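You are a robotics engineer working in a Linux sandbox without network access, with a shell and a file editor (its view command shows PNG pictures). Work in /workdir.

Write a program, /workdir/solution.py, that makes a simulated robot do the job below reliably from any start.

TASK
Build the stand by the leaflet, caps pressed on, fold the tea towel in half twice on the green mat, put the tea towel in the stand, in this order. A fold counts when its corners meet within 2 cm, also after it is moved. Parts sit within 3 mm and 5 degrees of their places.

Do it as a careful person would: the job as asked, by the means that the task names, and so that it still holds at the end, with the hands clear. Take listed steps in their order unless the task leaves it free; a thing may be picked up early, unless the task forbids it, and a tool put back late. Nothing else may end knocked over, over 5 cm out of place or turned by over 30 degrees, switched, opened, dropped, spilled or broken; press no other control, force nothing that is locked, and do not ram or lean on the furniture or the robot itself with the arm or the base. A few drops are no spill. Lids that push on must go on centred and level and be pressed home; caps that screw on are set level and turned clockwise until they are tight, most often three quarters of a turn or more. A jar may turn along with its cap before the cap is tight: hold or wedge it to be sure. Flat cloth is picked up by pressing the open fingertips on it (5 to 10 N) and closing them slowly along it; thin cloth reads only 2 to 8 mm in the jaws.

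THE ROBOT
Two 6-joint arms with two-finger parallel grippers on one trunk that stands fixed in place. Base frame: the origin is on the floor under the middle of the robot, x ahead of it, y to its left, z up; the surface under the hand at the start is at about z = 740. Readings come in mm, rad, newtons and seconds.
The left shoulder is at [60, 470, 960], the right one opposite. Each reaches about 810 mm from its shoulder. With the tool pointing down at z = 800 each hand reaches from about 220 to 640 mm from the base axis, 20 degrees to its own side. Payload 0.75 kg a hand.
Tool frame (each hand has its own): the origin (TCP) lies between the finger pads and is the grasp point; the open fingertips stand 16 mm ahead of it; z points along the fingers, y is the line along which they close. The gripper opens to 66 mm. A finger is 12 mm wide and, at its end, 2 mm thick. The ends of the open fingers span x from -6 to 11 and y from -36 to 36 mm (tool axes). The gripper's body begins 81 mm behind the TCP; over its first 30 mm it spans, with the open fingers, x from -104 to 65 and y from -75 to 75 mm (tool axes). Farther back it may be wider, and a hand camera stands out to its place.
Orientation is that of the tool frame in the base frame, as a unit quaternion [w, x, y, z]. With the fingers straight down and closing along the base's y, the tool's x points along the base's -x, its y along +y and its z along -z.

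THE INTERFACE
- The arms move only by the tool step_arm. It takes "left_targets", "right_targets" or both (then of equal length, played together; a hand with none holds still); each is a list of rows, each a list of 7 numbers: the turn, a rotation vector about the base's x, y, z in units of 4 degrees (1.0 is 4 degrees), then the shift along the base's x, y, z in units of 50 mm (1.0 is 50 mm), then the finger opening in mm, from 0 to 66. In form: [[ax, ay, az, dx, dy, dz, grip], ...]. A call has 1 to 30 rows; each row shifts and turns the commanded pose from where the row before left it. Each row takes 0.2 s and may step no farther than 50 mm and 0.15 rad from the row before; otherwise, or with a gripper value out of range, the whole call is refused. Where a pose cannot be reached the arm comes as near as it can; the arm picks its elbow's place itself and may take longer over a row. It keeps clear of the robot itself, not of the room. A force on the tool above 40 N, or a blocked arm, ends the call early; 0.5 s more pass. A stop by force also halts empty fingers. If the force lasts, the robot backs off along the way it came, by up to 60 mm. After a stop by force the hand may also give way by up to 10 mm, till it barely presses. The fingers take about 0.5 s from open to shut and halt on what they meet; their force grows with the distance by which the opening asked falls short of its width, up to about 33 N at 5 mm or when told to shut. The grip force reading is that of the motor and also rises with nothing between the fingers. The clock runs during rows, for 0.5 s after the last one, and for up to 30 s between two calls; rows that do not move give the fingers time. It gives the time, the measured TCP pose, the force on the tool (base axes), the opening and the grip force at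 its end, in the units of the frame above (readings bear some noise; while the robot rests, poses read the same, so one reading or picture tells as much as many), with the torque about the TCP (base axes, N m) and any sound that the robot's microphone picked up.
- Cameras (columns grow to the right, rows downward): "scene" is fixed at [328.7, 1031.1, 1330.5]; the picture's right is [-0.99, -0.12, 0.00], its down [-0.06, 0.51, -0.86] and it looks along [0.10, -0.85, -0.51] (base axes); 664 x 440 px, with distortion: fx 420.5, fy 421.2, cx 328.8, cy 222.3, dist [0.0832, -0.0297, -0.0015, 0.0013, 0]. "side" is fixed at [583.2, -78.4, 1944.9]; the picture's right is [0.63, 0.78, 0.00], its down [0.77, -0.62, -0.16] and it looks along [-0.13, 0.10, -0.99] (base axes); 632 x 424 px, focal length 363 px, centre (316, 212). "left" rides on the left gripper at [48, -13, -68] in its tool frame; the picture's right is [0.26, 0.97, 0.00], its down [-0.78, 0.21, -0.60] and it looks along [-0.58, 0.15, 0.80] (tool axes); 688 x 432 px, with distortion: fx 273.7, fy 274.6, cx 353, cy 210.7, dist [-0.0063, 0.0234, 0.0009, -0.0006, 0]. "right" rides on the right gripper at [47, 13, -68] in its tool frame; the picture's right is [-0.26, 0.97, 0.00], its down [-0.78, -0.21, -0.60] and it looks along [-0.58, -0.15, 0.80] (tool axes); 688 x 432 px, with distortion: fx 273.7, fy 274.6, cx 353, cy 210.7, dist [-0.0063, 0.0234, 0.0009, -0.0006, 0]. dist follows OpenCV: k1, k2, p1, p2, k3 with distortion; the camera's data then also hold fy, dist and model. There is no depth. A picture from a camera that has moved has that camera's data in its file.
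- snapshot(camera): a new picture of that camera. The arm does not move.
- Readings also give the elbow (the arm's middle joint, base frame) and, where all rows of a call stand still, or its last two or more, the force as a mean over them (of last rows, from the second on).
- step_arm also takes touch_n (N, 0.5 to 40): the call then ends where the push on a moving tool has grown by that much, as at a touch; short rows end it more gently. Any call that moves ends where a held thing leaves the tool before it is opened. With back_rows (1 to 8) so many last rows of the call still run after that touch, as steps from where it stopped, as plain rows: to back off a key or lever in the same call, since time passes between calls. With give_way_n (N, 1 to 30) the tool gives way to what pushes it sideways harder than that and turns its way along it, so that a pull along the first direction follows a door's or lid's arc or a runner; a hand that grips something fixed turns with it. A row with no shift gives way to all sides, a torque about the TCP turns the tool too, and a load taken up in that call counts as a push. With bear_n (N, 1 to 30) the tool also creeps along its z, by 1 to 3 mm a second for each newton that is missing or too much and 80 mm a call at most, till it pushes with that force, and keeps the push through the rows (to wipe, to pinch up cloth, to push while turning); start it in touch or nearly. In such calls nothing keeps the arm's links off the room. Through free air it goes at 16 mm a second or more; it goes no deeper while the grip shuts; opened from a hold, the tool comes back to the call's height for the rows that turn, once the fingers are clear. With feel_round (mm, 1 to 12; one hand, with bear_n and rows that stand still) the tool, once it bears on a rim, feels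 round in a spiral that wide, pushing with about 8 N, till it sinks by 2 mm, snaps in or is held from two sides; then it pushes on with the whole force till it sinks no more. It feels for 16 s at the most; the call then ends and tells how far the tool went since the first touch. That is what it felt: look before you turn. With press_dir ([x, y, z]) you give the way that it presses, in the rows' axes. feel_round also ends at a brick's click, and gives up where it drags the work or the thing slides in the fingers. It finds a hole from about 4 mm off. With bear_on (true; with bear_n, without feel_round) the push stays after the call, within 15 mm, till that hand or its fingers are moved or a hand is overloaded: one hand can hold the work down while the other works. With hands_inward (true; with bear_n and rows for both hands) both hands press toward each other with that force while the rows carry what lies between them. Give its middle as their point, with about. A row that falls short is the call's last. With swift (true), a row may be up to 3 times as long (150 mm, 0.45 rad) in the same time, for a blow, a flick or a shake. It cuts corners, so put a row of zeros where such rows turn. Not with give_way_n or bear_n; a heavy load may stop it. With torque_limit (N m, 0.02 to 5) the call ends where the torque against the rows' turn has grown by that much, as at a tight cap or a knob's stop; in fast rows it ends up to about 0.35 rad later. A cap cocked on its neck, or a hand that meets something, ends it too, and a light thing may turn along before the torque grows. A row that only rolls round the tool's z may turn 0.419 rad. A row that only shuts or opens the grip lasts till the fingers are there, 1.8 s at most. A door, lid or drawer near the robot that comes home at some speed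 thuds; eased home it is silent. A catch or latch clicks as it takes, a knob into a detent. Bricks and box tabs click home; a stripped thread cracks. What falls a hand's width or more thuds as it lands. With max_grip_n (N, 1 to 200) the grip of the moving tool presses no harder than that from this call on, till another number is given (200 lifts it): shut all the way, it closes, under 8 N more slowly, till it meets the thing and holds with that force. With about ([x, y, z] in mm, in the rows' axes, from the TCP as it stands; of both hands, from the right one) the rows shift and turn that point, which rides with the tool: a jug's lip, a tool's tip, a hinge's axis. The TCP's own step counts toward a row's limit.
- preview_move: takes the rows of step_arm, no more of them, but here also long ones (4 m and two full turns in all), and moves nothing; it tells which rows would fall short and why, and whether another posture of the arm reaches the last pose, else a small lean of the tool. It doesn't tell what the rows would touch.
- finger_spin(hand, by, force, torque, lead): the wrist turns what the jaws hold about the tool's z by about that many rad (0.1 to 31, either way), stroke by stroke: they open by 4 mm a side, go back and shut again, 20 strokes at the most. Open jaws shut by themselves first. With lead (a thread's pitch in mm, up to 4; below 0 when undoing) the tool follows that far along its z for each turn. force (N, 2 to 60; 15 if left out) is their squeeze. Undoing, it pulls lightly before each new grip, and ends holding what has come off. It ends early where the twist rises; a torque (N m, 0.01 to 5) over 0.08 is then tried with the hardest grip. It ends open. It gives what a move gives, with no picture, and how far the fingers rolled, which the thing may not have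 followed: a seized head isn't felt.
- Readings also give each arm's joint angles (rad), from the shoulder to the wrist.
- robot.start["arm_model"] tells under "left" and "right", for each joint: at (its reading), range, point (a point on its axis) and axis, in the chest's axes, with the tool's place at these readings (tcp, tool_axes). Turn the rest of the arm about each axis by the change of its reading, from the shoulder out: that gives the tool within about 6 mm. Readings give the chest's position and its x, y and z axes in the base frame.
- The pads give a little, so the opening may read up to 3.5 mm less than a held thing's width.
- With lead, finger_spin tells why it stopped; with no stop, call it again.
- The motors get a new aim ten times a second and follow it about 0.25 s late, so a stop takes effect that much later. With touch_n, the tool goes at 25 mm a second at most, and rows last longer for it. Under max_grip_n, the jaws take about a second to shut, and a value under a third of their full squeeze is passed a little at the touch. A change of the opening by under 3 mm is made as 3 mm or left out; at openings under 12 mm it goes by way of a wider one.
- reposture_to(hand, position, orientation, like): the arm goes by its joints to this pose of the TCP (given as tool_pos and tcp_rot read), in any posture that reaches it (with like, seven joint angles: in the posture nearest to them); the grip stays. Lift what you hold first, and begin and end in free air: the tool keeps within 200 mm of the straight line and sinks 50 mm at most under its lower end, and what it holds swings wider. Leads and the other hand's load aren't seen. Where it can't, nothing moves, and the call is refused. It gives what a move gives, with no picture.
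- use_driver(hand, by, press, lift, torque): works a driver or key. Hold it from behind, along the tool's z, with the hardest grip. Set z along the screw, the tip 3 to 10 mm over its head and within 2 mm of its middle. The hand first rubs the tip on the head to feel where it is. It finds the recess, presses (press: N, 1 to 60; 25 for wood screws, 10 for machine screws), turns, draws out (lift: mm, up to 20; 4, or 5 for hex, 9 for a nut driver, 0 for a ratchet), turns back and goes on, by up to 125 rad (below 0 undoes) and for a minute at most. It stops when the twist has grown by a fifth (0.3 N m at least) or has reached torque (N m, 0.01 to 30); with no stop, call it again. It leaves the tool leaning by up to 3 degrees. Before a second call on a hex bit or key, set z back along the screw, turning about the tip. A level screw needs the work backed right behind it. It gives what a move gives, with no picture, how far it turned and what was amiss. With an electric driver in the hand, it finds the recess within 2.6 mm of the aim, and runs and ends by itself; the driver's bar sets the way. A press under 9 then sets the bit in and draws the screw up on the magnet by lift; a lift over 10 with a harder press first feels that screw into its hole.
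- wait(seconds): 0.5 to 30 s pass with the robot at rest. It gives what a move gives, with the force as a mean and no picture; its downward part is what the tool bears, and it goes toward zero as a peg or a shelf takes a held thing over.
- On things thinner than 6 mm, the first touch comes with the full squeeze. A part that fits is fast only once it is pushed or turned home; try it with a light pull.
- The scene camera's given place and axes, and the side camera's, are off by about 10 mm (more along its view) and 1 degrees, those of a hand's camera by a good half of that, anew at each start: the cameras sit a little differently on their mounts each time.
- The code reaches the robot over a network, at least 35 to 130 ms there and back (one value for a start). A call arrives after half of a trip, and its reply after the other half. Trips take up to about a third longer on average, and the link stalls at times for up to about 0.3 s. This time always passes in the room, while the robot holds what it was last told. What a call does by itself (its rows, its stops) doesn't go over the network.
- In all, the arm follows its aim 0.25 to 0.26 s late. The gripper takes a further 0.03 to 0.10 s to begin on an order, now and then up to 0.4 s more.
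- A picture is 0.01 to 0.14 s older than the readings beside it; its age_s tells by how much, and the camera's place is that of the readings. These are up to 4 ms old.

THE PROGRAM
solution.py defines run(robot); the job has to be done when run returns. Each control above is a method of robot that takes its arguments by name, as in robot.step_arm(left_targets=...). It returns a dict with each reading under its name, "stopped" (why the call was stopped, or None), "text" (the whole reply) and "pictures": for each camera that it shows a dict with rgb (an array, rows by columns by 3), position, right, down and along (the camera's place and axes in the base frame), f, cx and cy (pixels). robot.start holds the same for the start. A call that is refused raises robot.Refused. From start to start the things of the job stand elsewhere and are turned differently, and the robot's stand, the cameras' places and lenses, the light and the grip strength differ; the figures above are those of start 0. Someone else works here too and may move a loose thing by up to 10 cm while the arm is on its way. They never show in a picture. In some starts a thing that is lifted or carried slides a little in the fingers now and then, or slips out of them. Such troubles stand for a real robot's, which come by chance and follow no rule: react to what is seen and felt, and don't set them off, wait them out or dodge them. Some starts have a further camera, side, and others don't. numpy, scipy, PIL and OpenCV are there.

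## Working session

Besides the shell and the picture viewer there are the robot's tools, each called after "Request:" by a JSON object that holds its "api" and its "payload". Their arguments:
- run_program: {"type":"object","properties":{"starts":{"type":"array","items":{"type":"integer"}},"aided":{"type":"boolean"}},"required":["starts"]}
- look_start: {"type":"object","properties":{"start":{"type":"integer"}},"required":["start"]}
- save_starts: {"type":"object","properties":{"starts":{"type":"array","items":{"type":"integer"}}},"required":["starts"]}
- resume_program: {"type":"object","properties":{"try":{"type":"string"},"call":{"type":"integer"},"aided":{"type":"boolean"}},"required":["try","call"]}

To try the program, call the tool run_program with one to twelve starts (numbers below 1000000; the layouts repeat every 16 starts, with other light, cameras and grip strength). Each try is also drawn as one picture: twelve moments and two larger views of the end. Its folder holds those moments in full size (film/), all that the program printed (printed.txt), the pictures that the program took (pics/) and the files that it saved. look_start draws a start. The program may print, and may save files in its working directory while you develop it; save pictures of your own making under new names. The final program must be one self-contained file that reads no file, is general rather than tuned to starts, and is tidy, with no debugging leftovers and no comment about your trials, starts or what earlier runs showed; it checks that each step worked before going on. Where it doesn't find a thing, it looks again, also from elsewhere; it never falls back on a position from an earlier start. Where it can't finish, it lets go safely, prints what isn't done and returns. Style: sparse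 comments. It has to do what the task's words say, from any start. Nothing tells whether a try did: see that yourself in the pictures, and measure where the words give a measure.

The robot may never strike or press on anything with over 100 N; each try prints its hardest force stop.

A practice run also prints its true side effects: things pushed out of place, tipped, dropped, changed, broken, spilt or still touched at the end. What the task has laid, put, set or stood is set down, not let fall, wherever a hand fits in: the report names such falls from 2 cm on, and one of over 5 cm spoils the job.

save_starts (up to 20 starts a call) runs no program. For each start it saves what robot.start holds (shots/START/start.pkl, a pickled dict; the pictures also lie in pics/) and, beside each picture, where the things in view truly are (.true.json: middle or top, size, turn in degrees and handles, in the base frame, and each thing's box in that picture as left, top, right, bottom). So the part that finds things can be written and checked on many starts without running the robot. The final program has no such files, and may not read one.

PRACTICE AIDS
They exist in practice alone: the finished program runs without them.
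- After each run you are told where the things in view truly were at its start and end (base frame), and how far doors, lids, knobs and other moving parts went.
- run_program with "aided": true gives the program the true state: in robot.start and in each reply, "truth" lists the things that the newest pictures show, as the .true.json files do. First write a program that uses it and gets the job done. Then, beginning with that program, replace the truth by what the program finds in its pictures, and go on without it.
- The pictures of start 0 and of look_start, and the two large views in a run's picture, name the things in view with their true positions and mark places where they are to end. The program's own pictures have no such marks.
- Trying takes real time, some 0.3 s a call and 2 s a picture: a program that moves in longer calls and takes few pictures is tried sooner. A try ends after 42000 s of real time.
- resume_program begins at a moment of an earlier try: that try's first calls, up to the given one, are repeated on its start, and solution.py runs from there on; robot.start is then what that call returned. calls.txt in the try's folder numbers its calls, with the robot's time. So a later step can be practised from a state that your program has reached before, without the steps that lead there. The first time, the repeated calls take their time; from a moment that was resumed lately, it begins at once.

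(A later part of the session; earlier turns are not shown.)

Request:
{"api": "run_program", "payload": {"starts": [17,2,18,34,50], "aided": true}}

```text
start 17: the program ran to its end; ended at 194 s after 116 calls; force stops 0; side effects: none; picture: runs/121_start17/film.png
truly, at the start (base frame, mm): stand middle [416.0, -447.0, 779.0], turned -88.0 degrees; long slat middle [296.0, 313.0, 755.0], turned -88.0 degrees; long slat middle [339.0, 314.0, 755.0], turned -88.0 degrees; long slat middle [381.0, 316.0, 755.0], turned -88.0 degrees; long slat middle [424.0, 317.0, 755.0], turned -88.0 degrees; short slat middle [466.0, 358.0, 755.0], turned -88.0 degrees; short slat middle [746.0, 321.0, 745.0], turned 77.0 degrees; short slat middle [554.0, 219.0, 755.0], turned -89.0 degrees; short slat middle [638.0, 433.0, 745.0], turned -80.0 degrees; price board middle [416.0, -447.0, 778.0], turned -88.0 degrees; dowel cap middle [470.0, 206.0, 759.0], turned -132.0 degrees; dowel cap middle [596.0, 245.0, 759.0], turned -10.0 degrees; tea towel middle [420.0, -58.0, 741.0], its own corners [[224.0, 101.0, 741.0], [339.0, -283.0, 741.0], [607.0, -213.0, 741.0], [492.0, 171.0, 740.0]], 100% lying open; green mat top [435.0, -70.0, 740.0], turned -90.0 degrees; stand top [416.0, -447.0, 752.0], turned -88.0 degrees; slat board middle [446.0, 317.0, 745.0], turned -88.0 degrees
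truly, at the end (base frame, mm): stand middle [416.0, -447.0, 779.0], turned -88.0 degrees; long slat middle [294.0, 313.0, 755.0], turned -89.0 degrees; long slat middle [337.0, 314.0, 755.0], turned -89.0 degrees; long slat middle [379.0, 314.0, 755.0], turned -89.0 degrees; long slat middle [422.0, 315.0, 755.0], turned -89.0 degrees; short slat middle [464.0, 355.0, 755.0], turned -89.0 degrees; short slat middle [746.0, 321.0, 745.0], turned 77.0 degrees; short slat middle [551.0, 216.0, 755.0], turned -90.0 degrees; short slat middle [638.0, 433.0, 745.0], turned -80.0 degrees; price board middle [416.0, -447.0, 778.0], turned -88.0 degrees; dowel cap middle [466.0, 203.0, 759.0], turned -133.0 degrees; dowel cap middle [593.0, 241.0, 759.0], turned -11.0 degrees; tea towel middle [451.0, -56.0, 742.0], its own corners [[300.0, 129.0, 741.0], [343.0, -267.0, 741.0], [610.0, -213.0, 741.0], [491.0, 159.0, 740.0]], 91% lying open; green mat top [435.0, -70.0, 740.0], turned -90.0 degrees; stand top [416.0, -447.0, 752.0], turned -88.0 degrees; slat board middle [444.0, 315.0, 745.0], turned -89.0 degrees

start 2: the program ran to its end; ended at 278 s after 168 calls; force stops 0; side effects: none; picture: runs/121_start2/film.png
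truly, at the start (base frame, mm): stand middle [503.0, -452.0, 779.0], turned -92.0 degrees; long slat middle [317.0, 219.0, 754.0], turned 80.0 degrees; long slat middle [376.0, 346.0, 754.0], turned -91.0 degrees; long slat middle [419.0, 346.0, 754.0], turned -91.0 degrees; long slat middle [462.0, 345.0, 754.0], turned -91.0 degrees; short slat middle [505.0, 384.0, 754.0], turned -91.0 degrees; short slat middle [548.0, 384.0, 754.0], turned -91.0 degrees; short slat middle [628.0, 419.0, 754.0], turned -96.0 degrees; short slat middle [716.0, 313.0, 745.0], turned 92.0 degrees; price board middle [503.0, -452.0, 778.0], turned -92.0 degrees; dowel cap middle [547.0, 194.0, 758.0], turned 164.0 degrees; dowel cap middle [609.0, 207.0, 758.0], turned 115.0 degrees; tea towel middle [490.0, -91.0, 741.0], its own corners [[287.0, 60.0, 741.0], [418.0, -320.0, 741.0], [683.0, -240.0, 745.0], [553.0, 140.0, 741.0]], 100% lying open; green mat top [485.0, -70.0, 740.0], turned -90.0 degrees; stand top [503.0, -452.0, 752.0], turned -92.0 degrees; slat board middle [483.0, 345.0, 744.0], turned -91.0 degrees
truly, at the end (base frame, mm): stand middle [503.0, -452.0, 779.0], turned -92.0 degrees; long slat middle [317.0, 219.0, 754.0], turned 80.0 degrees; long slat middle [376.0, 346.0, 754.0], turned -91.0 degrees; long slat middle [419.0, 346.0, 754.0], turned -91.0 degrees; long slat middle [462.0, 345.0, 754.0], turned -91.0 degrees; short slat middle [505.0, 384.0, 754.0], turned -91.0 degrees; short slat middle [548.0, 384.0, 754.0], turned -91.0 degrees; short slat middle [628.0, 419.0, 754.0], turned -96.0 degrees; short slat middle [716.0, 313.0, 745.0], turned 92.0 degrees; price board middle [503.0, -452.0, 778.0], turned -92.0 degrees; dowel cap middle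 [547.0, 194.0, 758.0], turned 164.0 degrees; dowel cap middle [609.0, 207.0, 758.0], turned 115.0 degrees; tea towel middle [514.0, -59.0, 742.0], its own corners [[359.0, 129.0, 741.0], [406.0, -266.0, 741.0], [634.0, -244.0, 741.0], [599.0, 148.0, 741.0]], 90% lying open; green mat top [485.0, -70.0, 740.0], turned -90.0 degrees; stand top [503.0, -452.0, 752.0], turned -92.0 degrees; slat board middle [483.0, 345.0, 744.0], turned -91.0 degrees

start 18: the program ran to its end; ended at 237 s after 142 calls; force stops 0; side effects: none; picture: runs/121_start18/film.png
truly, at the start (base frame, mm): stand middle [503.0, -452.0, 779.0], turned -92.0 degrees; long slat middle [317.0, 219.0, 754.0], turned 80.0 degrees; long slat middle [376.0, 346.0, 754.0], turned -91.0 degrees; long slat middle [419.0, 346.0, 754.0], turned -91.0 degrees; long slat middle [462.0, 345.0, 754.0], turned -91.0 degrees; short slat middle [505.0, 384.0, 754.0], turned -91.0 degrees; short slat middle [548.0, 384.0, 754.0], turned -91.0 degrees; short slat middle [628.0, 419.0, 754.0], turned -96.0 degrees; short slat middle [716.0, 313.0, 745.0], turned 92.0 degrees; price board middle [503.0, -452.0, 778.0], turned -92.0 degrees; dowel cap middle [547.0, 194.0, 758.0], turned 164.0 degrees; dowel cap middle [609.0, 207.0, 758.0], turned 115.0 degrees; tea towel middle [490.0, -91.0, 741.0], its own corners [[287.0, 60.0, 741.0], [418.0, -320.0, 741.0], [683.0, -240.0, 745.0], [553.0, 140.0, 741.0]], 100% lying open; green mat top [485.0, -70.0, 740.0], turned -90.0 degrees; stand top [503.0, -452.0, 752.0], turned -92.0 degrees; slat board middle [483.0, 345.0, 744.0], turned -91.0 degrees
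truly, at the end (base frame, mm): stand middle [503.0, -452.0, 779.0], turned -92.0 degrees; long slat middle [317.0, 219.0, 754.0], turned 80.0 degrees; long slat middle [376.0, 346.0, 754.0], turned -91.0 degrees; long slat middle [419.0, 346.0, 754.0], turned -91.0 degrees; long slat middle [462.0, 345.0, 754.0], turned -91.0 degrees; short slat middle [505.0, 384.0, 754.0], turned -91.0 degrees; short slat middle [548.0, 384.0, 754.0], turned -91.0 degrees; short slat middle [628.0, 419.0, 754.0], turned -96.0 degrees; short slat middle [716.0, 313.0, 745.0], turned 92.0 degrees; price board middle [503.0, -452.0, 778.0], turned -92.0 degrees; dowel cap middle [547.0, 194.0, 758.0], turned 164.0 degrees; dowel cap middle [609.0, 207.0, 758.0], turned 115.0 degrees; tea towel middle [505.0, -64.0, 741.0], its own corners [[343.0, 123.0, 741.0], [387.0, -271.0, 741.0], [653.0, -246.0, 741.0], [616.0, 148.0, 741.0]], 100% lying open; green mat top [485.0, -70.0, 740.0], turned -90.0 degrees; stand top [503.0, -452.0, 752.0], turned -92.0 degrees; slat board middle [483.0, 345.0, 744.0], turned -91.0 degrees

start 34: the program ran to its end; ended at 314 s after 197 calls; force stops 0; side effects: none; picture: runs/121_start34/film.png
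truly, at the start (base frame, mm): stand middle [503.0, -452.0, 779.0], turned -92.0 degrees; long slat middle [317.0, 219.0, 754.0], turned 80.0 degrees; long slat middle [376.0, 346.0, 754.0], turned -91.0 degrees; long slat middle [419.0, 346.0, 754.0], turned -91.0 degrees; long slat middle [462.0, 345.0, 754.0], turned -91.0 degrees; short slat middle [505.0, 384.0, 754.0], turned -91.0 degrees; short slat middle [548.0, 384.0, 754.0], turned -91.0 degrees; short slat middle [628.0, 419.0, 754.0], turned -96.0 degrees; short slat middle [716.0, 313.0, 745.0], turned 92.0 degrees; price board middle [503.0, -452.0, 778.0], turned -92.0 degrees; dowel cap middle [547.0, 194.0, 758.0], turned 164.0 degrees; dowel cap middle [609.0, 207.0, 758.0], turned 115.0 degrees; tea towel middle [490.0, -91.0, 741.0], its own corners [[287.0, 60.0, 741.0], [418.0, -320.0, 741.0], [683.0, -240.0, 745.0], [553.0, 140.0, 741.0]], 100% lying open; green mat top [485.0, -70.0, 740.0], turned -90.0 degrees; stand top [503.0, -452.0, 752.0], turned -92.0 degrees; slat board middle [483.0, 345.0, 744.0], turned -91.0 degrees
truly, at the end (base frame, mm): stand middle [503.0, -452.0, 779.0], turned -92.0 degrees; long slat middle [317.0, 219.0, 754.0], turned 80.0 degrees; long slat middle [376.0, 346.0, 754.0], turned -91.0 degrees; long slat middle [419.0, 346.0, 754.0], turned -91.0 degrees; long slat middle [462.0, 345.0, 754.0], turned -91.0 degrees; short slat middle [505.0, 384.0, 754.0], turned -91.0 degrees; short slat middle [548.0, 384.0, 754.0], turned -91.0 degrees; short slat middle [628.0, 419.0, 754.0], turned -96.0 degrees; short slat middle [716.0, 313.0, 745.0], turned 92.0 degrees; price board middle [503.0, -452.0, 778.0], turned -92.0 degrees; dowel cap middle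 [547.0, 194.0, 758.0], turned 164.0 degrees; dowel cap middle [609.0, 207.0, 758.0], turned 115.0 degrees; tea towel middle [515.0, -61.0, 744.0], its own corners [[365.0, 129.0, 741.0], [410.0, -268.0, 741.0], [625.0, -249.0, 741.0], [585.0, 144.0, 741.0]], 85% lying open; green mat top [485.0, -70.0, 740.0], turned -90.0 degrees; stand top [503.0, -452.0, 752.0], turned -92.0 degrees; slat board middle [483.0, 345.0, 744.0], turned -91.0 degrees

start 50: the program ran to its end; ended at 231 s after 142 calls; force stops 0; side effects: none; picture: runs/121_start50/film.png
truly, at the start (base frame, mm): stand middle [503.0, -452.0, 779.0], turned -92.0 degrees; long slat middle [317.0, 219.0, 754.0], turned 80.0 degrees; long slat middle [376.0, 346.0, 754.0], turned -91.0 degrees; long slat middle [419.0, 346.0, 754.0], turned -91.0 degrees; long slat middle [461.0, 345.0, 754.0], turned -91.0 degrees; short slat middle [505.0, 384.0, 754.0], turned -91.0 degrees; short slat middle [548.0, 384.0, 754.0], turned -91.0 degrees; short slat middle [628.0, 419.0, 754.0], turned -96.0 degrees; short slat middle [716.0, 313.0, 745.0], turned 92.0 degrees; price board middle [503.0, -452.0, 778.0], turned -92.0 degrees; dowel cap middle [547.0, 194.0, 758.0], turned 164.0 degrees; dowel cap middle [609.0, 207.0, 758.0], turned 115.0 degrees; tea towel middle [490.0, -91.0, 741.0], its own corners [[287.0, 60.0, 741.0], [418.0, -320.0, 741.0], [683.0, -239.0, 745.0], [553.0, 140.0, 741.0]], 100% lying open; green mat top [485.0, -70.0, 740.0], turned -90.0 degrees; stand top [503.0, -452.0, 752.0], turned -92.0 degrees; stand leaflet middle [774.0, -77.0, 873.0], turned -95.0 degrees
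truly, at the end (base frame, mm): stand middle [503.0, -452.0, 779.0], turned -92.0 degrees; long slat middle [317.0, 219.0, 754.0], turned 80.0 degrees; long slat middle [376.0, 346.0, 754.0], turned -91.0 degrees; long slat middle [419.0, 346.0, 754.0], turned -91.0 degrees; long slat middle [461.0, 345.0, 754.0], turned -91.0 degrees; short slat middle [505.0, 384.0, 754.0], turned -91.0 degrees; short slat middle [548.0, 384.0, 754.0], turned -91.0 degrees; short slat middle [628.0, 419.0, 754.0], turned -96.0 degrees; short slat middle [716.0, 313.0, 745.0], turned 92.0 degrees; price board middle [503.0, -452.0, 778.0], turned -92.0 degrees; dowel cap middle [547.0, 194.0, 758.0], turned 164.0 degrees; dowel cap middle [609.0, 207.0, 758.0], turned 115.0 degrees; tea towel middle [503.0, -67.0, 741.0], its own corners [[345.0, 124.0, 741.0], [382.0, -273.0, 741.0], [651.0, -251.0, 741.0], [617.0, 144.0, 741.0]], 100% lying open; green mat top [485.0, -70.0, 740.0], turned -90.0 degrees; stand top [503.0, -452.0, 752.0], turned -92.0 degrees; slat board middle [483.0, 345.0, 744.0], turned -91.0 degrees
```

```bash
cd /workdir/dev; python3 t69.py "stand leaflet" 121 | cut -c1-330; ./lg.sh "TOWEL|covered|PEEK .* towel|slide|PRY" 121_start17 121_start2 121_start34 | cut -c1-88
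```

```text
ns/121_start17 [(4, ([720.0, -97.0, 873.0], -90.0))]
ns/121_start18 [(8, ([774.0, -78.0, 873.0], -95.0)), (69, ([782.0, -75.0, 873.0], -93.0))]
uns/121_start2 [(8, ([774.0, -78.0, 873.0], -95.0)), (68, ([782.0, -75.0, 873.0], -94.0))]
ns/121_start34 [(8, ([774.0, -78.0, 873.0], -95.0)), (70, ([782.0, -75.0, 873.0], -93.0)), (96, ([784.0, -74.0, 873.0], -93.0))]
ns/121_start50 [(8, ([774.0, -77.0, 873.0], -95.0)), (69, ([782.0, -75.0, 873.0], -93.0))]
== 121_start17
TOWEL [420. -63. 741.] 14.0 0.85 home [454. -61. 741.]
PEEK 61 towel [[224,101,741],[339,-283,741],[607,-213,741],[492,171,740]] gaps [268,70,-
   covered 1 24 92
   slide [ 4.7  23.18  0.46] [-10.86  19.53  -1.75] 320.19
TOWEL [423. -81. 741.] 14.0 0.77 home [454. -61. 741.]
PEEK 85 towel [[239,86,741],[347,-300,741],[607,-217,741],[491,159,740]] gaps [252,73,-1
   covered 1 10 39
   covered -1 18 5
   slide [-13.41  -2.89   0.16] [ 0.58 -8.   -1.19] 295.44
TOWEL [450. -63. 741.] 4.0 0.55 home [454. -61. 741.]
PEEK 108 towel [[300,129,741],[343,-267,741],[610,-213,741],[491,159,740]] gaps [191,30,
== 121_start2
TOWEL [489. -93. 741.] 16.0 0.77 home [506. -57. 741.]
PEEK 61 towel [[287,60,741],[418,-320,741],[683,-240,745],[553,140,741]] gaps [266,80,0]
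   covered 1 0 0
   covered -1 84 35
PRY [1.75 1.11 2.89] 23.97
PRY [4.41 2.16 3.09]
TOWEL [489. -96. 741.] 16.0 0.76 home [506. -57. 741.]
PEEK 86 towel [[291,60,741],[419,-320,741],[655,-252,741],[558,134,741]] gaps [267,74,0]
   covered 1 0 0
   covered -1 57 25
PRY [-0.63  2.45  3.  ] 23.97
PRY [4.51 2.75 2.79]
TOWEL [486. -99. 741.] 14.0 0.69 home [506. -57. 741.]
PEEK 113 towel [[292,61,741],[419,-320,741],[631,-261,741],[561,130,741]] gaps [269,69,0
   covered 1 0 0
   covered -1 37 15
   slide [-11.93  -8.41   1.75] [  7.43 -16.92   1.25] 299.14
TOWEL [483. -75. 741.] 4.0 0.62 home [506. -57. 741.]
PEEK 137 towel [[339,113,741],[401,-279,741],[633,-247,741],[578,144,741]] gaps [239,31,
   slide [-14.99  -7.21   1.53] [-5.   -9.87  1.18] 292.84
TOWEL [489. -63. 741.] 4.0 0.62 home [506. -57. 741.]
PEEK 161 towel [[359,129,741],[406,-266,741],[634,-244,741],[599,148,741]] gaps [240,19,
== 121_start34
TOWEL [489. -93. 741.] 16.0 0.78 home [506. -57. 741.]
PEEK 61 towel [[287,60,741],[418,-320,741],[683,-240,745],[553,140,741]] gaps [266,80,0]
   covered 1 0 0
   covered -1 88 35
PRY [0.15 1.11 2.49] 23.97
PRY [4.22 1.95 2.99]
TOWEL [489. -96. 741.] 16.0 0.76 home [506. -57. 741.]
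PEEK 88 towel [[292,58,741],[423,-321,741],[657,-252,741],[559,134,741]] gaps [267,76,0]
   covered 1 0 0
   covered -1 55 22
PRY [ 1.69 -1.58  2.71] 23.97
PRY [ 4.72 -0.29  3.1 ]
TOWEL [489. -96. 741.] 16.0 0.69 home [506. -57. 741.]
PEEK 114 towel [[292,59,741],[423,-321,741],[633,-261,741],[561,130,741]] gaps [269,71,0
   covered 1 0 0
   covered -1 48 21
PRY [-0.56  1.65  1.21] 23.97
PRY [4.66 3.66 1.85]
TOWEL [483. -99. 741.] 14.0 0.66 home [506. -57. 741.]
PEEK 142 towel [[293,59,741],[423,-321,741],[620,-263,741],[562,128,741]] gaps [269,69,0
   covered 1 0 0
   covered -1 13 6
   slide [-10.05  -6.48   1.83] [  3.29 -13.91   1.23] 297.73
TOWEL [483. -72. 741.] 4.0 0.61 home [506. -57. 741.]
PEEK 166 towel [[346,115,741],[406,-278,741],[626,-249,741],[585,144,741]] gaps [239,29,
   slide [-14.43  -5.58   2.05] [-7.26 -7.51  1.1 ] 292.03
TOWEL [486. -66. 741.] 2.0 0.57 home [506. -57. 741.]
PEEK 189 towel [[365,129,741],[410,-268,741],[625,-249,741],[585,144,741]] gaps [220,15,
```

```bash
cd /workdir && python3 - <<'E'
exec(open('dev/ed.py').read())
between('src/h_towel.py',"    def square_towel","    def pry",'''    def square_towel(self, ahead):
        """Slides the open towel until it lies square, so far ahead of the mat's middle; returns its pose."""
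        for attempt in range(3):
            towel, share = self.look_over_mat().whole(TOWEL)
            home = frame([self.mat[0, 3] + ahead, self.lane(), CLOTH])
            say('TOWEL', towel[:3, 3], float(deg(bearing(towel[:, 0]))), float(share), 'home', home[:3, 3]); peek(self, 'towel')  #dev
            if share < 0.4:
                raise Trouble('the towel does not lie open')
            spots = {arm: np.array([np.clip((home - towel)[0, 3], -60, 45), arm.side * 145, 0]) for arm in self.arms}
            if attempt == 2 or max(norm(apply(home, spot) - apply(towel, spot)) for spot in spots.values()) < 16:
                return towel
            overlap = 135 - apply(inverse(self.stand) @ towel, [[x, -TOWEL[1], 0] for x in (-TOWEL[0], TOWEL[0])])[:, 1].min()
            self.slide([towel, shifted(towel, max(overlap, 0) * self.stand[:3, 1]), home], spots)

    def free_towel(self):
        for _ in range(3):
            view = self.look_over_mat()
            towel, _ = view.whole(TOWEL)
            peek(self, 'towel')  #dev
            if not any(self.free_corner(arm, view, towel) for arm in self.arms):
                return
        raise Trouble('a corner of the towel is caught')

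    def free_corner(self, arm, view, towel):
        """Pulls the far corner on the arm's side out from under the leaflet or the tray; returns whether it had to."""
        corner = towel @ frame([TOWEL[0], arm.side * TOWEL[1], 0])
        beyond, beside = view.covered(corner, arm.side)
        say('   covered', arm.side, beyond, beside)  #dev
        if beside < 22:
            return False
        if beyond > beside:
            self.pry(arm, corner @ frame([-30, -arm.side * 20, 0]))
        x, way = (-60, [-40, 0, 0]) if beyond > beside else (70, [0, -arm.side * 75, 0])
        self.slide([towel, towel, towel @ frame(way)], {hand: np.array([x, hand.side * 160, 0]) for hand in self.arms}, 6)
        return True

''')
sub('src/i_run.py',("        self.square_towel(22)\n","        self.free_towel()\n        self.square_towel(22)\n"))
sub('src/h_towel.py',("-P['pry'] * UP","-6 * UP"),("pry=6, ",""))
E
sed -n 1,33p src/g_build.py; sed -n 65,445p src/g_build.py
```

```text
# ---------------------------------------------------------------- building the stand

MIDDLE = np.array([430.0, 0.0, CLOTH])
ACROSS = rz(np.pi / 2)
LEAFLET = [(LONG, frame([0, -DOWEL_Y, 0])), (LONG, frame([0, DOWEL_Y, 0])),
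           (SHORT, frame([DOWEL_X, 0, 11], ACROSS)), (SHORT, frame([-DOWEL_X, 0, 11], ACROSS)),
           (LONG, frame([0, -DOWEL_Y, 22])), (LONG, frame([0, DOWEL_Y, 22])),
           (SHORT, frame([DOWEL_X, 0, 33], ACROSS)), (SHORT, frame([-DOWEL_X, 0, 33], ACROSS)),
           (BOARD, frame([DOWEL_X, 0, 44], ACROSS))]
CAP_SEATS = np.array([[-DOWEL_X, y, SLATS_TOP + CAP_HEIGHT / 2] for y in (-DOWEL_Y, DOWEL_Y)])
CARRY = {'left': TABLE + 50, 'right': BASE + WOOD_TOP + 22}
LEFT_VIEWS = ((300, 420, 5), (410, 330, 5), (520, 430, 5), (640, 350, 12), (750, 400, 25))
RIGHT_VIEWS = ((330, -430, 5), (500, -380, 5))
LEFT_SIDE, RIGHT_SIDE, BOTH_SIDES = ((200, 60), (900, 780)), ((180, -780), (820, -100)), ((180, -780), (900, 780))
PECKS = np.array([[0, 0, 0], [0, 0, 0], [0, 2, 0], [0, -2, 0], [-2, 0, 0], [2, 0, 0]])


def spine(bar, pose):
    return apply(pose, np.linspace(*bar.holes, 40)[2:-2])


class Builder(Hands):
    """Puts the stand together. The left hand passes the parts to the right one by laying them on the mat."""

    def __init__(self, robot):
        super().__init__(robot)
        self.mat = self.swap = self.stand = self.board = None
        self.slats, self.caps, self.built, self.capped = [], [], [], []
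        self.troubled, self.misses = False, 0
        self.trials = []  #dev

    def survey_stand(self):
        shots = self.survey(self.right, RIGHT_VIEWS)
        pose, reds = find_stand(shots, self.mat, SLAT_HEIGHT * (len(self.built) // 2), *RIGHT_SIDE)
        if reds < 0.3:
            raise Trouble('the base of the stand was not found')
        self.stand = pose
        return shots

    def stand_shape(self):
        corners = [apply(spot, block) for bar, spot in self.built for block in bar.shape.blocks]
        return stand_shape([(pair.min(0), pair.max(0)) for pair in corners] + [(seat - 11, seat + 11) for seat in self.capped])

    def measure_stand(self, bar=None, held=None):
        """Brings the stand's pose up to date from two close views."""
        for _ in range(2):
            ahead = bearing(self.stand[:, 0])
            shots = [self.look(self.right, apply(self.stand, spot), ahead + turn, 270, 12, tilt, 'stand')
                     for spot, turn, tilt in (([-100, 60, 0], -0.2, 16), ([100, -60, 0], 1.5, 18))]
            if bar:
                shots = [shot.without(bar.shape.corners, shot.tool @ held) for shot in shots]
            shape = self.stand_shape()
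            pose = search(shape, self.stand, shots, np.array([6, 6, 0, 0, 0, 2]))
            pose, support = fit(shape, pose, shots, np.array([3, 3, 1, 0.1, 0.1, 1]))
            say('STAND', pose[:3, 3], float(deg(bearing(pose[:, 0]))), support, 'moved', (inverse(self.stand) @ pose)[:3, 3], deg(turn_of(inverse(self.stand) @ pose)))  #dev
            keep('stand', self.calls, pose, len(self.built))  #dev
            if support > 0.6:
                self.stand = pose
                return shots
            self.survey_stand()
        raise Trouble('the stand was not found')

    def check_stand(self, bar, held):
        """One more look at the stand, with the hand turned as it is for a long slat."""
        shot = self.look(self.right, apply(self.stand, [-100, 60, 0]), bearing(self.stand[:, 0]) - 0.2, 230, 12, 16, 'check')
        shot = shot.without(bar.shape.corners, shot.tool @ held)
        pose, support = fit(self.stand_shape(), self.stand, [shot], np.array([1, 1, 0.1, 0.05, 0.05, 0.3]))
        say('   check', support, (inverse(self.stand) @ pose)[:3, 3])  #dev
        if support < 0.5 or norm((pose - self.stand)[:2, 3]) > 2:
            self.measure_stand(bar, held)
        elif bar is LONG:
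            self.stand = pose

    def measure(self, arm, bar, guess):
        """The pose of the bar that lies nearest to guess."""
        for _ in range(3):
            centre, shots = apply(guess, [0, 0, SLAT_HEIGHT]), []
            for distance, tilt in ((190, 9), (250, 20)):
                shots.append(self.look(arm, centre, handy(arm, centre, bearing(guess[:, 1])), distance, tilt=tilt, tag='bar'))
                if bar is BOARD:
                    found = [find_board(shots[-1], guess)]
                else:
                    found = [slat[1:] for slat in find_slats(shots, centre[:2] - 220, centre[:2] + 220) if slat[0] is bar]
                found = [option for option in found if norm(option[0][:2, 3] - centre[:2]) < 130]
                pose, merit = min(found or [(guess, 0)], key=lambda option: norm(option[0][:2, 3] - centre[:2]))
                say('BAR', bar.name, pose[:3, 3], float(deg(bearing(pose[:, 0]))), float(merit), len(found))  #dev
                if merit > (0.55 if bar is BOARD else 0.7):
                    break
            if merit < 0.45:
                break
            if norm(pose[:2, 3] - centre[:2]) < 20:
                return pose
            guess = pose
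        raise Trouble(f'a {bar.name} is not where it was')

    def take(self, arm, bar, pose):
        """Grips a bar in its middle; returns its pose in the hand."""
        tips = apply(pose, [0, 0, SIGN_TOP - 22 if bar is BOARD else 3.5])
        grip = tool_pose(tips + TIP * UP, handy(arm, tips, bearing(pose[:, 0])))
        grip = leaned(arm, grip, tips, margin=0.03)
        grip = raised(grip, 6 * np.abs(grip[2, :2]).sum())
        width = self.grasp(arm, grip, 22 if bar is BOARD else 32)
        say('TAKE', arm.name, bar.name, width, (inverse(arm.pose) @ pose)[:3, 3], deg(np.arcsin(grip[2, :2])))  #dev
        if abs(width - (7 if bar is BOARD else 17)) > 2.5:
            self.let_go(arm)
            raise Trouble(f'the {arm.name} hand missed a {bar.name}')
        return squared(inverse(arm.pose) @ pose)

    def put(self, arm, held, pose, height, *by_way_of):
        """Sets the held thing down at pose, carrying it at the given height."""
        tool = pose @ inverse(held)
        self.travel(arm, *by_way_of, raised(tool, height - pose[2, 3]), raised(tool, 20), height=height + (tool - pose)[2, 3])
        self.lower(arm, tool)
        self.let_go(arm)

    def lay_on_swap(self, arm, held):
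        pose = frame(self.swap, rz(np.sign(held[0, 0]) * arm.side * np.pi / 2))
        self.put(arm, held, pose, CARRY[arm.name])
        return pose

    def park_board(self):
        """Takes the price board out between the dowels to a bare spot of the table."""
        arm, shots = self.right, self.survey_stand()
        pose = self.measure(arm, BOARD, self.stand @ frame(axes=ACROSS) if self.board is None else self.board)
        footprint = [[x, y, 0] for x in range(-120, 121, 10) for y in (-20, 0, 20)]
        spots = [raised(self.stand @ frame([x, y, 0]), TABLE - BASE) for x, y in ((0, -190), (40, -190), (80, -190), (0, -170))]
        spot = max(spots, key=lambda spot: min(share_of(WOOD, apply(spot, footprint), shots), 0.95))
        held = self.take(arm, BOARD, pose)
        spot = spot if held[0, 0] < 0 else spot @ HALF_TURN
        between = np.abs(apply(inverse(self.stand) @ pose, BOARD.holes)[:, 0]).max() < 70
        height = BASE + 12 if between else CARRY[arm.name]
        try:
            self.put(arm, held, spot, height, frame(at_height(spot[:3, 3], height + held[2, 3]), arm.goal[:3, :3]))
        finally:
            level = BASE if apply(inverse(self.stand), arm.goal[:3, 3])[1] > -113 else TABLE
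            self.board = frame(at_height(arm.goal[:3, 3], level), rz(bearing((arm.goal @ held)[:, 0])))
        self.measure_stand()

    def bring_near(self, arm, bar, pose):
        """Drags a slat that lies beyond a good grip toward the robot, as far as the table is bare."""
        centre = apply(pose, [0, 0, SLAT_HEIGHT])
        heading = arm.natural_heading(centre)
        heading += wrap(bearing(pose[:, 1]) - heading, np.pi)
        ahead = toward(heading)
        shot = self.look(arm, centre - 125 * ahead, heading, 260, 4, 4, 'lane')
        lanes = [spine(bar, shifted(pose, -step * ahead - SLAT_HEIGHT * UP)) for step in range(25, 130, 5)]
        by = -max(10 + 5 * np.cumprod([share_of(WOOD, lane, [shot]) > 0.9 for lane in lanes]).sum(), 20) * ahead
        say('DRAG', centre, by)  #dev
        self.drag(arm, centre + 2 * ahead, centre + 2 * ahead + by, heading)
        return shifted(pose, by)

    def pass_slat(self, bar):
        """Lays a slat of that kind where the right hand takes it: a stray one first, else the nearest."""
        if not any(slat[0] is bar for slat in self.slats):
            self.survey_parts()
        ranks = {k: (merit < 0.75, pose[1, 3] > 130, norm(pose[:2, 3] - self.left.shoulder[:2]))
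                 for k, (kind, pose, merit) in enumerate(self.slats) if kind is bar}
        if not ranks:
            raise Trouble(f'no {bar.name} was found')
        pose = self.slats.pop(min(ranks, key=ranks.get))[1]
        if norm(pose[:2, 3] - self.swap[:2]) < 30:
            return pose
        arm = self.nearer_arm(pose[:3, 3])
        pose = self.measure(arm, bar, pose)
        for _ in range(3):
            grip = leaned(arm, tool_pose(pose[:3, 3] + TIP * UP, bearing(pose[:, 0])), pose[:3, 3], margin=0.03)
            if abs(grip[2, 1]) < np.sin(rad(13)):
                break
            pose = self.measure(arm, bar, self.bring_near(arm, bar, pose))
        pose = self.lay_on_swap(arm, self.take(arm, bar, pose))
        self.rest(arm)
        return pose

    def take_to_mount(self, bar, guess):
        """The right hand takes a bar; returns its exact pose in the hand and a picture of it there."""
        arm = self.right
        pose = self.measure(arm, bar, guess)
        if pose[:3, 0] @ guess[:3, 0] < 0:
            pose = pose @ HALF_TURN
        held = self.take(arm, bar, pose)
        shot = self.shoot(arm, 'ref')
        pose, support = fit(bar.shape, shot.tool @ held, [shot], np.array([0.01, 1, 0.1, 0.1, 0.1, 0.5]))
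        held = inverse(shot.tool) @ pose
        say('HELD', held[:3, 3], float(deg(wrap(bearing(held[:, 0]), np.pi))), deg(held[2, :2]), support)  #dev
        if support < 0.3 and bar is not BOARD:
            raise Trouble(f'a {bar.name} does not lie in the hand as it should')
        return held, shot

    def wiggle(self, arm, held, depth, bias):
        """Sinks by depth while the ends of the held bar wander, so that each hole passes over its dowel."""
        start, rows = arm.goal, []
        for k in range(1, 41):
            wrist = frame(-HAND * UP, spin(held[:3, 1] * rad(0.65) * np.sin(np.pi * k / 10))) @ frame(HAND * UP)
            swing = held @ frame(axes=rz(rad(1.3) * np.sin(np.pi * k / 4))) @ inverse(held)
            rows.append(arm.reading_for(raised(start, -depth * k / 40) @ wrist @ swing) + bias)
        arm.goal = raised(start, -depth)
        return self.send({arm: rows})

    def mount(self, bar, spot, held, before):
        """Threads the held bar on its dowels, the taller one first, and lowers it; False if it is still in the hand."""
        arm, ends = self.right, bar.holes * [1, 1, 0]
        tool = self.stand @ spot @ inverse(held)
        if bar is not BOARD and tool[:3, 0] @ toward(handy(arm, tool[:3, 3], heading_of(tool))) > 0:
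            spot = spot @ HALF_TURN
        tops = np.where(apply(spot, ends)[:, 0] > 0, WOOD_TOP, RED_TOP)

        def pivot(tag):
            return pivot_in_hand(before, self.shoot(arm, tag), bar, held)

        def heights(angle):
            return apply(inverse(self.stand) @ arm.pose @ pivoted(held, angle), ends)[:, 2]

        self.check_stand(bar, held)
        place = self.stand @ shifted(spot, PECKS[self.misses % len(PECKS)])
        aim = raised(place, tops.max() - spot[2, 3]) @ inverse(held)
        self.travel(arm, raised(aim, 20), height=aim[2, 3] + 20)
        bias, (angle, doubt) = self.home_in(arm, raised(aim, 6), within=0.55), pivot('hover')
        seat = raised(arm.goal, (place @ inverse(held) - arm.goal)[2, 3])
        at = (apply(inverse(self.stand) @ arm.pose @ held, ends) - apply(spot, ends))[:, :2].ravel()  #dev
        if abs(angle) > doubt:
            say('SLID')  #dev
            self.move(arm, raised(aim, 30))
            return False
        for top in np.unique(tops)[::-1]:
            stopped = self.wiggle(arm, held, heights(angle)[tops == top].max() - top + 6, bias)
            if not stopped and heights(angle).min() > top - 4.5 and bar is not LONG:
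                self.press(arm, [6, 10], aim[2, 3] - 4)
            angle, _ = pivot('engaged')
            say('PECK', bar.name, self.misses, heights(angle) - tops, float(deg(angle)), at, (apply(inverse(self.stand) @ arm.pose @ held, ends) - apply(spot, ends))[:, :2].ravel(), arm.force)  #dev
            if stopped or heights(angle)[tops == top].max() > top - 2:
                self.misses += 1
                self.move(arm, raised(arm.goal, aim[2, 3] + 35 - arm.goal[2, 3]), speed=60)
                if arm.force[2] > -5.5 or abs(pivot('lifted')[0]) < rad(6):
                    return False
                self.move(arm, raised(aim, -6), speed=60)
                break
        else:
            self.sink(arm, [raised(seat, -2)], bias, 3.0)
            if heights(angle).mean() > spot[2, 3] + 2:
                self.press(arm, [6, 10], seat[2, 3] + 1)
        say('SEAT', heights(0) - spot[2, 3], arm.force, (inverse(self.stand @ spot) @ arm.pose @ held)[:3, 3])  #dev
        seated = heights(0).mean() < spot[2, 3] + 4
        if bar is BOARD and not seated:
            self.misses += 1
            self.move(arm, raised(arm.goal, aim[2, 3] + 35 - arm.goal[2, 3]), speed=60)
            return False
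        self.let_go(arm)
        if not seated:
            raise Trouble(f'a {bar.name} sticks on its dowels')
        return True

    def add(self, count):
        """Puts on the part that the leaflet has after so many others."""
        bar, spot = LEAFLET[count]
        if len(self.built) == count:
            self.misses = 0
            guess = self.board if bar is BOARD else self.pass_slat(bar)
            for _ in range(10):
                held, before = self.take_to_mount(bar, guess)
                if self.mount(bar, spot, held, before):
                    break
                if bar is BOARD:
                    self.put(self.right, held, self.right.taken @ held, CARRY['right'])
                else:
                    guess = self.lay_on_swap(self.right, held)
                self.measure_stand()
            else:
                raise Trouble(f'a {bar.name} does not go on its dowels')
            self.built.append((bar, spot))
        share = share_of(bar.colour, spine(bar, self.stand @ spot), self.measure_stand())
        say('BUILT', len(self.built), float(share), 'call', self.calls)  #dev
        if share < 0.3:
            self.built.pop()
            raise Trouble(f'a {bar.name} is not in its place')

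    def measure_cap(self, arm, spot):
        for _ in range(3):
            heading = arm.natural_heading(spot)
            shots = [self.look(arm, spot, heading, 160, 14, 12, 'cap')]
            found = find_caps(shots, spot[:2] - 130, spot[:2] + 130)
            if not found:
                break
            aimed, spot = spot, min(found, key=lambda cap: norm(cap - spot))
            if norm(aimed - spot) < 25:
                shots.append(self.look(arm, spot, heading - arm.side * 0.5, 190, 14, 38, 'cap'))
                pose, overlap = cap_pose(shots, spot)
                say('CAP', pose[:3, 3], pose[:3, 2], overlap)  #dev
                if overlap > 0.8:
                    return pose
        raise Trouble('a cap is not where it was')

    def take_cap(self, arm, pose, grip):
        width = self.grasp(arm, grip, 38)
        say('TAKE cap', width, (inverse(arm.pose) @ pose)[:3, 3], deg(np.arcsin(grip[2, :2])))  #dev
        if not 19 < width < 25:
            self.let_go(arm)
            raise Trouble(f'the {arm.name} hand missed a cap')
        held = inverse(arm.pose) @ pose
        held[1, 3] = 0
        return held

    def take_upright_cap(self, arm, pose):
        tips = pose[:3, 3] - 4.5 * UP
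        grip = leaned(arm, tool_pose(tips + TIP * UP, arm.natural_heading(tips)), pose[:3, 3] + 3 * UP, margin=0.03)
        return self.take_cap(arm, frame(pose[:3, 3], rz(heading_of(grip))), grip)

    def turn_cap(self, arm, pose):
        """Takes a cap that is not upright with the hand leaning one way and sets it down leaning the other."""
        centre, head = pose[:3, 3], pose[:3, 2]
        heading = bearing(head) if head[2] > -0.9 else arm.natural_heading(centre)
        way = np.sign(toward(heading) @ toward(handy(arm, centre, heading)))
        grip = tool_pose(centre, handy(arm, centre, heading), -way * rad(33))
        grip = leaned(arm, shifted(grip, -9 * grip[:3, 2]), centre, margin=0.03)
        held = self.take_cap(arm, pose, grip)
        tool = tool_pose(self.swap, -arm.side * np.pi / 2, way * rad(35))
        place = frame(self.swap + [0, arm.side * 100 * (way < 0), 13], (tool @ held)[:3, :3])
        say('TURN', place[:3, 2])  #dev
        self.put(arm, held, place, TABLE + 55)
        return place[:3, 3]

    def pass_cap(self):
        """Stands a cap where the right hand takes it."""
        if not self.caps:
            self.survey_parts()
        if not self.caps:
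            raise Trouble('no cap was found')
        self.caps.sort(key=lambda spot: (spot[1] > 130, norm(spot - self.left.shoulder)))
        spot = self.caps.pop(0)
        arm = self.nearer_arm(spot)
        for _ in range(4):
            pose = self.measure_cap(arm, spot)
            if pose[2, 2] > 0.9:
                break
            spot = self.turn_cap(arm, pose)
        else:
            raise Trouble('a cap does not stand upright')
        if norm(pose[:2, 3] - self.swap[:2]) > 35:
            held = self.take_upright_cap(arm, pose)
            pose = frame(self.swap + CAP_HEIGHT / 2 * UP, rz(arm.natural_heading(self.swap)))
            self.put(arm, held, pose, CARRY[arm.name] + 5)
        self.rest(arm)
        return pose[:3, 3]

    def over_dowel(self, seat, held):
        """The tool's pose in which the held cap stands on top of that seat's dowel."""
        arm = self.right
        for again in (False, True):
            if again:
                self.measure_stand()
            top = apply(self.stand, at_height(seat, RED_TOP))
            heading = arm.natural_heading(top)
            shot = self.look(arm, top, heading, 125, 14, 10, 'stub')
            stub, overlap = match(STUB, frame(top), [shot], [red_near(shot, top - 5 * UP, 12)], [2, 2, 0, 0])
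            if overlap > 0.7:
                break
        cap = shot.tool @ held
        seen, covers = match(CAP, cap, [shot], [red_near(shot, cap[:3, 3], 15)], [1, 1, 0, 0])
        say('STUB', stub[:3, 3] - top, overlap, 'in hand', (inverse(cap) @ seen)[:3, 3], covers)  #dev
        if overlap < 0.7 or covers < 0.8 or norm((seen - cap)[:3, 3]) > 1.6:
            raise Trouble('a cap or its dowel is not where it was')
        return frame(stub[:3, 3] + CAP_HEIGHT / 2 * UP, rz(heading - arm.side * CAMERA_TURN)) @ inverse(held)

    def set_cap(self, seat):
        """Fetches a cap and starts it on its dowel. It is only let go once it has sunk."""
        arm = self.right
        held = self.take_upright_cap(arm, self.measure_cap(arm, self.pass_cap()))
        for _ in range(4):
            aim = self.over_dowel(seat, held) @ frame(PECKS[-self.misses % len(PECKS)] / 2)
            self.move(arm, raised(aim, 22))
            bias = self.home_in(arm, raised(aim, 4), within=0.3)
            self.sink(arm, [raised(arm.goal, -4)], bias, 1.0)
            say('   touch', (arm.pose - aim)[:3, 3], arm.force)  #dev
            self.press(arm, [3, 5, 7, 9, *range(11, min(12 + self.misses, 20), 2)], aim[2, 3] - 6)
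            say('CAPSUNK', self.misses, (arm.pose - aim)[:3, 3])  #dev
            if arm.pose[2, 3] < aim[2, 3] - 3:
                self.press(arm, [13, 16], aim[2, 3] - 7)
                self.press(arm, [2], 0)
                self.let_go(arm)
                return
            self.misses += 1
            self.move(arm, raised(arm.goal, 30), speed=60)
        raise Trouble('a cap does not go on its dowel')

    def cap_on(self, seat):
        """The middle of the cap on that seat's dowel, if there is one."""
        try:
            centre = self.measure_cap(self.right, apply(self.stand, seat))[:3, 3]
        except Trouble:
            return None
        say('CAPPED', centre - apply(self.stand, seat))  #dev
        return centre if norm(centre - apply(self.stand, seat)) < 18 else None

    def add_cap(self, seat):
        arm, self.misses = self.right, self.misses * self.troubled
        if not self.troubled or self.cap_on(seat) is None:
            self.set_cap(seat)
        centre = self.cap_on(seat)
        if centre is None:
            raise Trouble('a cap did not stay on its dowel')
        above = tool_pose(centre + (CAP_HEIGHT / 2 + TIP) * UP, arm.natural_heading(centre))
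        self.travel(arm, raised(above, 40), raised(above, 14), opening=0)
        self.settle(arm, within=1.5, tries=3)
        self.move(arm, above, speed=30)
        self.press(arm, [5, 12, 20, 26, 30], 0)
        proud = apply(inverse(self.stand) @ arm.pose, TIP * UP)[2] - SLATS_TOP - CAP_HEIGHT
        say('PROUD', proud)  #dev
        self.move(arm, raised(arm.pose, 40), speed=60)
        self.jaws(arm, OPEN)
        if proud > 2:
            raise Trouble('a cap is not home')
        self.capped.append(seat)
        self.measure_stand()
```

```bash
cd /workdir && python3 - <<'E'
exec(open('dev/ed.py').read())
sub('src/h_towel.py',("frame([-3, 9, 0], rz(rad(-1.2)))","frame([-1.5, 14, 0], rz(rad(-1.9)))"),("hem2=50","hem2=45"),
("""        self.even_out(far @ frame([0, -half, 0], rz(-np.pi / 2)), 2)
        far, half = self.measure_end(self.left, far)
""","""        with contextlib.suppress(Trouble):
            self.even_out(far @ frame([0, -half, 0], rz(-np.pi / 2)), 2)
            far, half = self.measure_end(self.left, far)
"""),
("""        self.smooth(far)
        self.even_out(far @ frame([0, -half, 0], rz(-np.pi / 2)), 4)
        watch(self, self.left, apply(self.folded, [10, 75, 15]), -np.pi / 2 + 0.2, 250, 45); peek(self, 'jogged'); self.watcher = None  #dev
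        self.rest(self.left)

    def smooth(self, far):
        \"\"\"The right hand holds the fold down while the left one strokes the hem flat.\"\"\"
""","""
    def smooth(self):
        \"\"\"The right hand holds the fold down while the left one strokes the hem flat.\"\"\"
        far = self.folded @ frame([0, FOLDED[1], 0], ACROSS)
"""),
("        self.move(self.right, raised(pin, 70), raised(pin, 25))\n","        self.travel(self.right, raised(pin, 70), raised(pin, 25), height=CLOTH + 80)\n"),
("    def even_out(self","""    def match_corners(self):
        self.even_out(self.folded @ frame([*FOLDED, 0]), 4)
        watch(self, self.left, apply(self.folded, [10, 75, 15]), -np.pi / 2 + 0.2, 250, 45); peek(self, 'jogged'); self.watcher = None  #dev
        self.rest(self.left)

    def even_out(self"""))
sub('src/i_run.py',("""('the second fold', self.fold_across),
""","""('the second fold', self.fold_across),
                        ('smoothing the hem', self.smooth), ('matching the corners', self.match_corners),
"""))
sub('src/f_hand.py',("""            if arm.grip < 1:
                self.let_go(arm)
            self.rest(arm)
""","""            elif arm.grip < 1 < arm.opening:
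                self.lay_down(arm)
            if arm.grip < 1:
                self.let_go(arm)
            self.rest(arm)

    def lay_down(self, arm):
        \"\"\"Lowers held cloth until the fingertips are at the table or touch something, and opens wide.\"\"\"
        with contextlib.suppress(Trouble):
            self.follow({arm: [leaned(arm, raised(arm.goal, TABLE + TIP + 10 - arm.goal[2, 3]))]}, 40, touch_n=12)
        self.let_go(arm, OPEN)
"""))
E
python3 dev/build.py dev/devtools.py dev/e50.py
```

```text
(no output)
```

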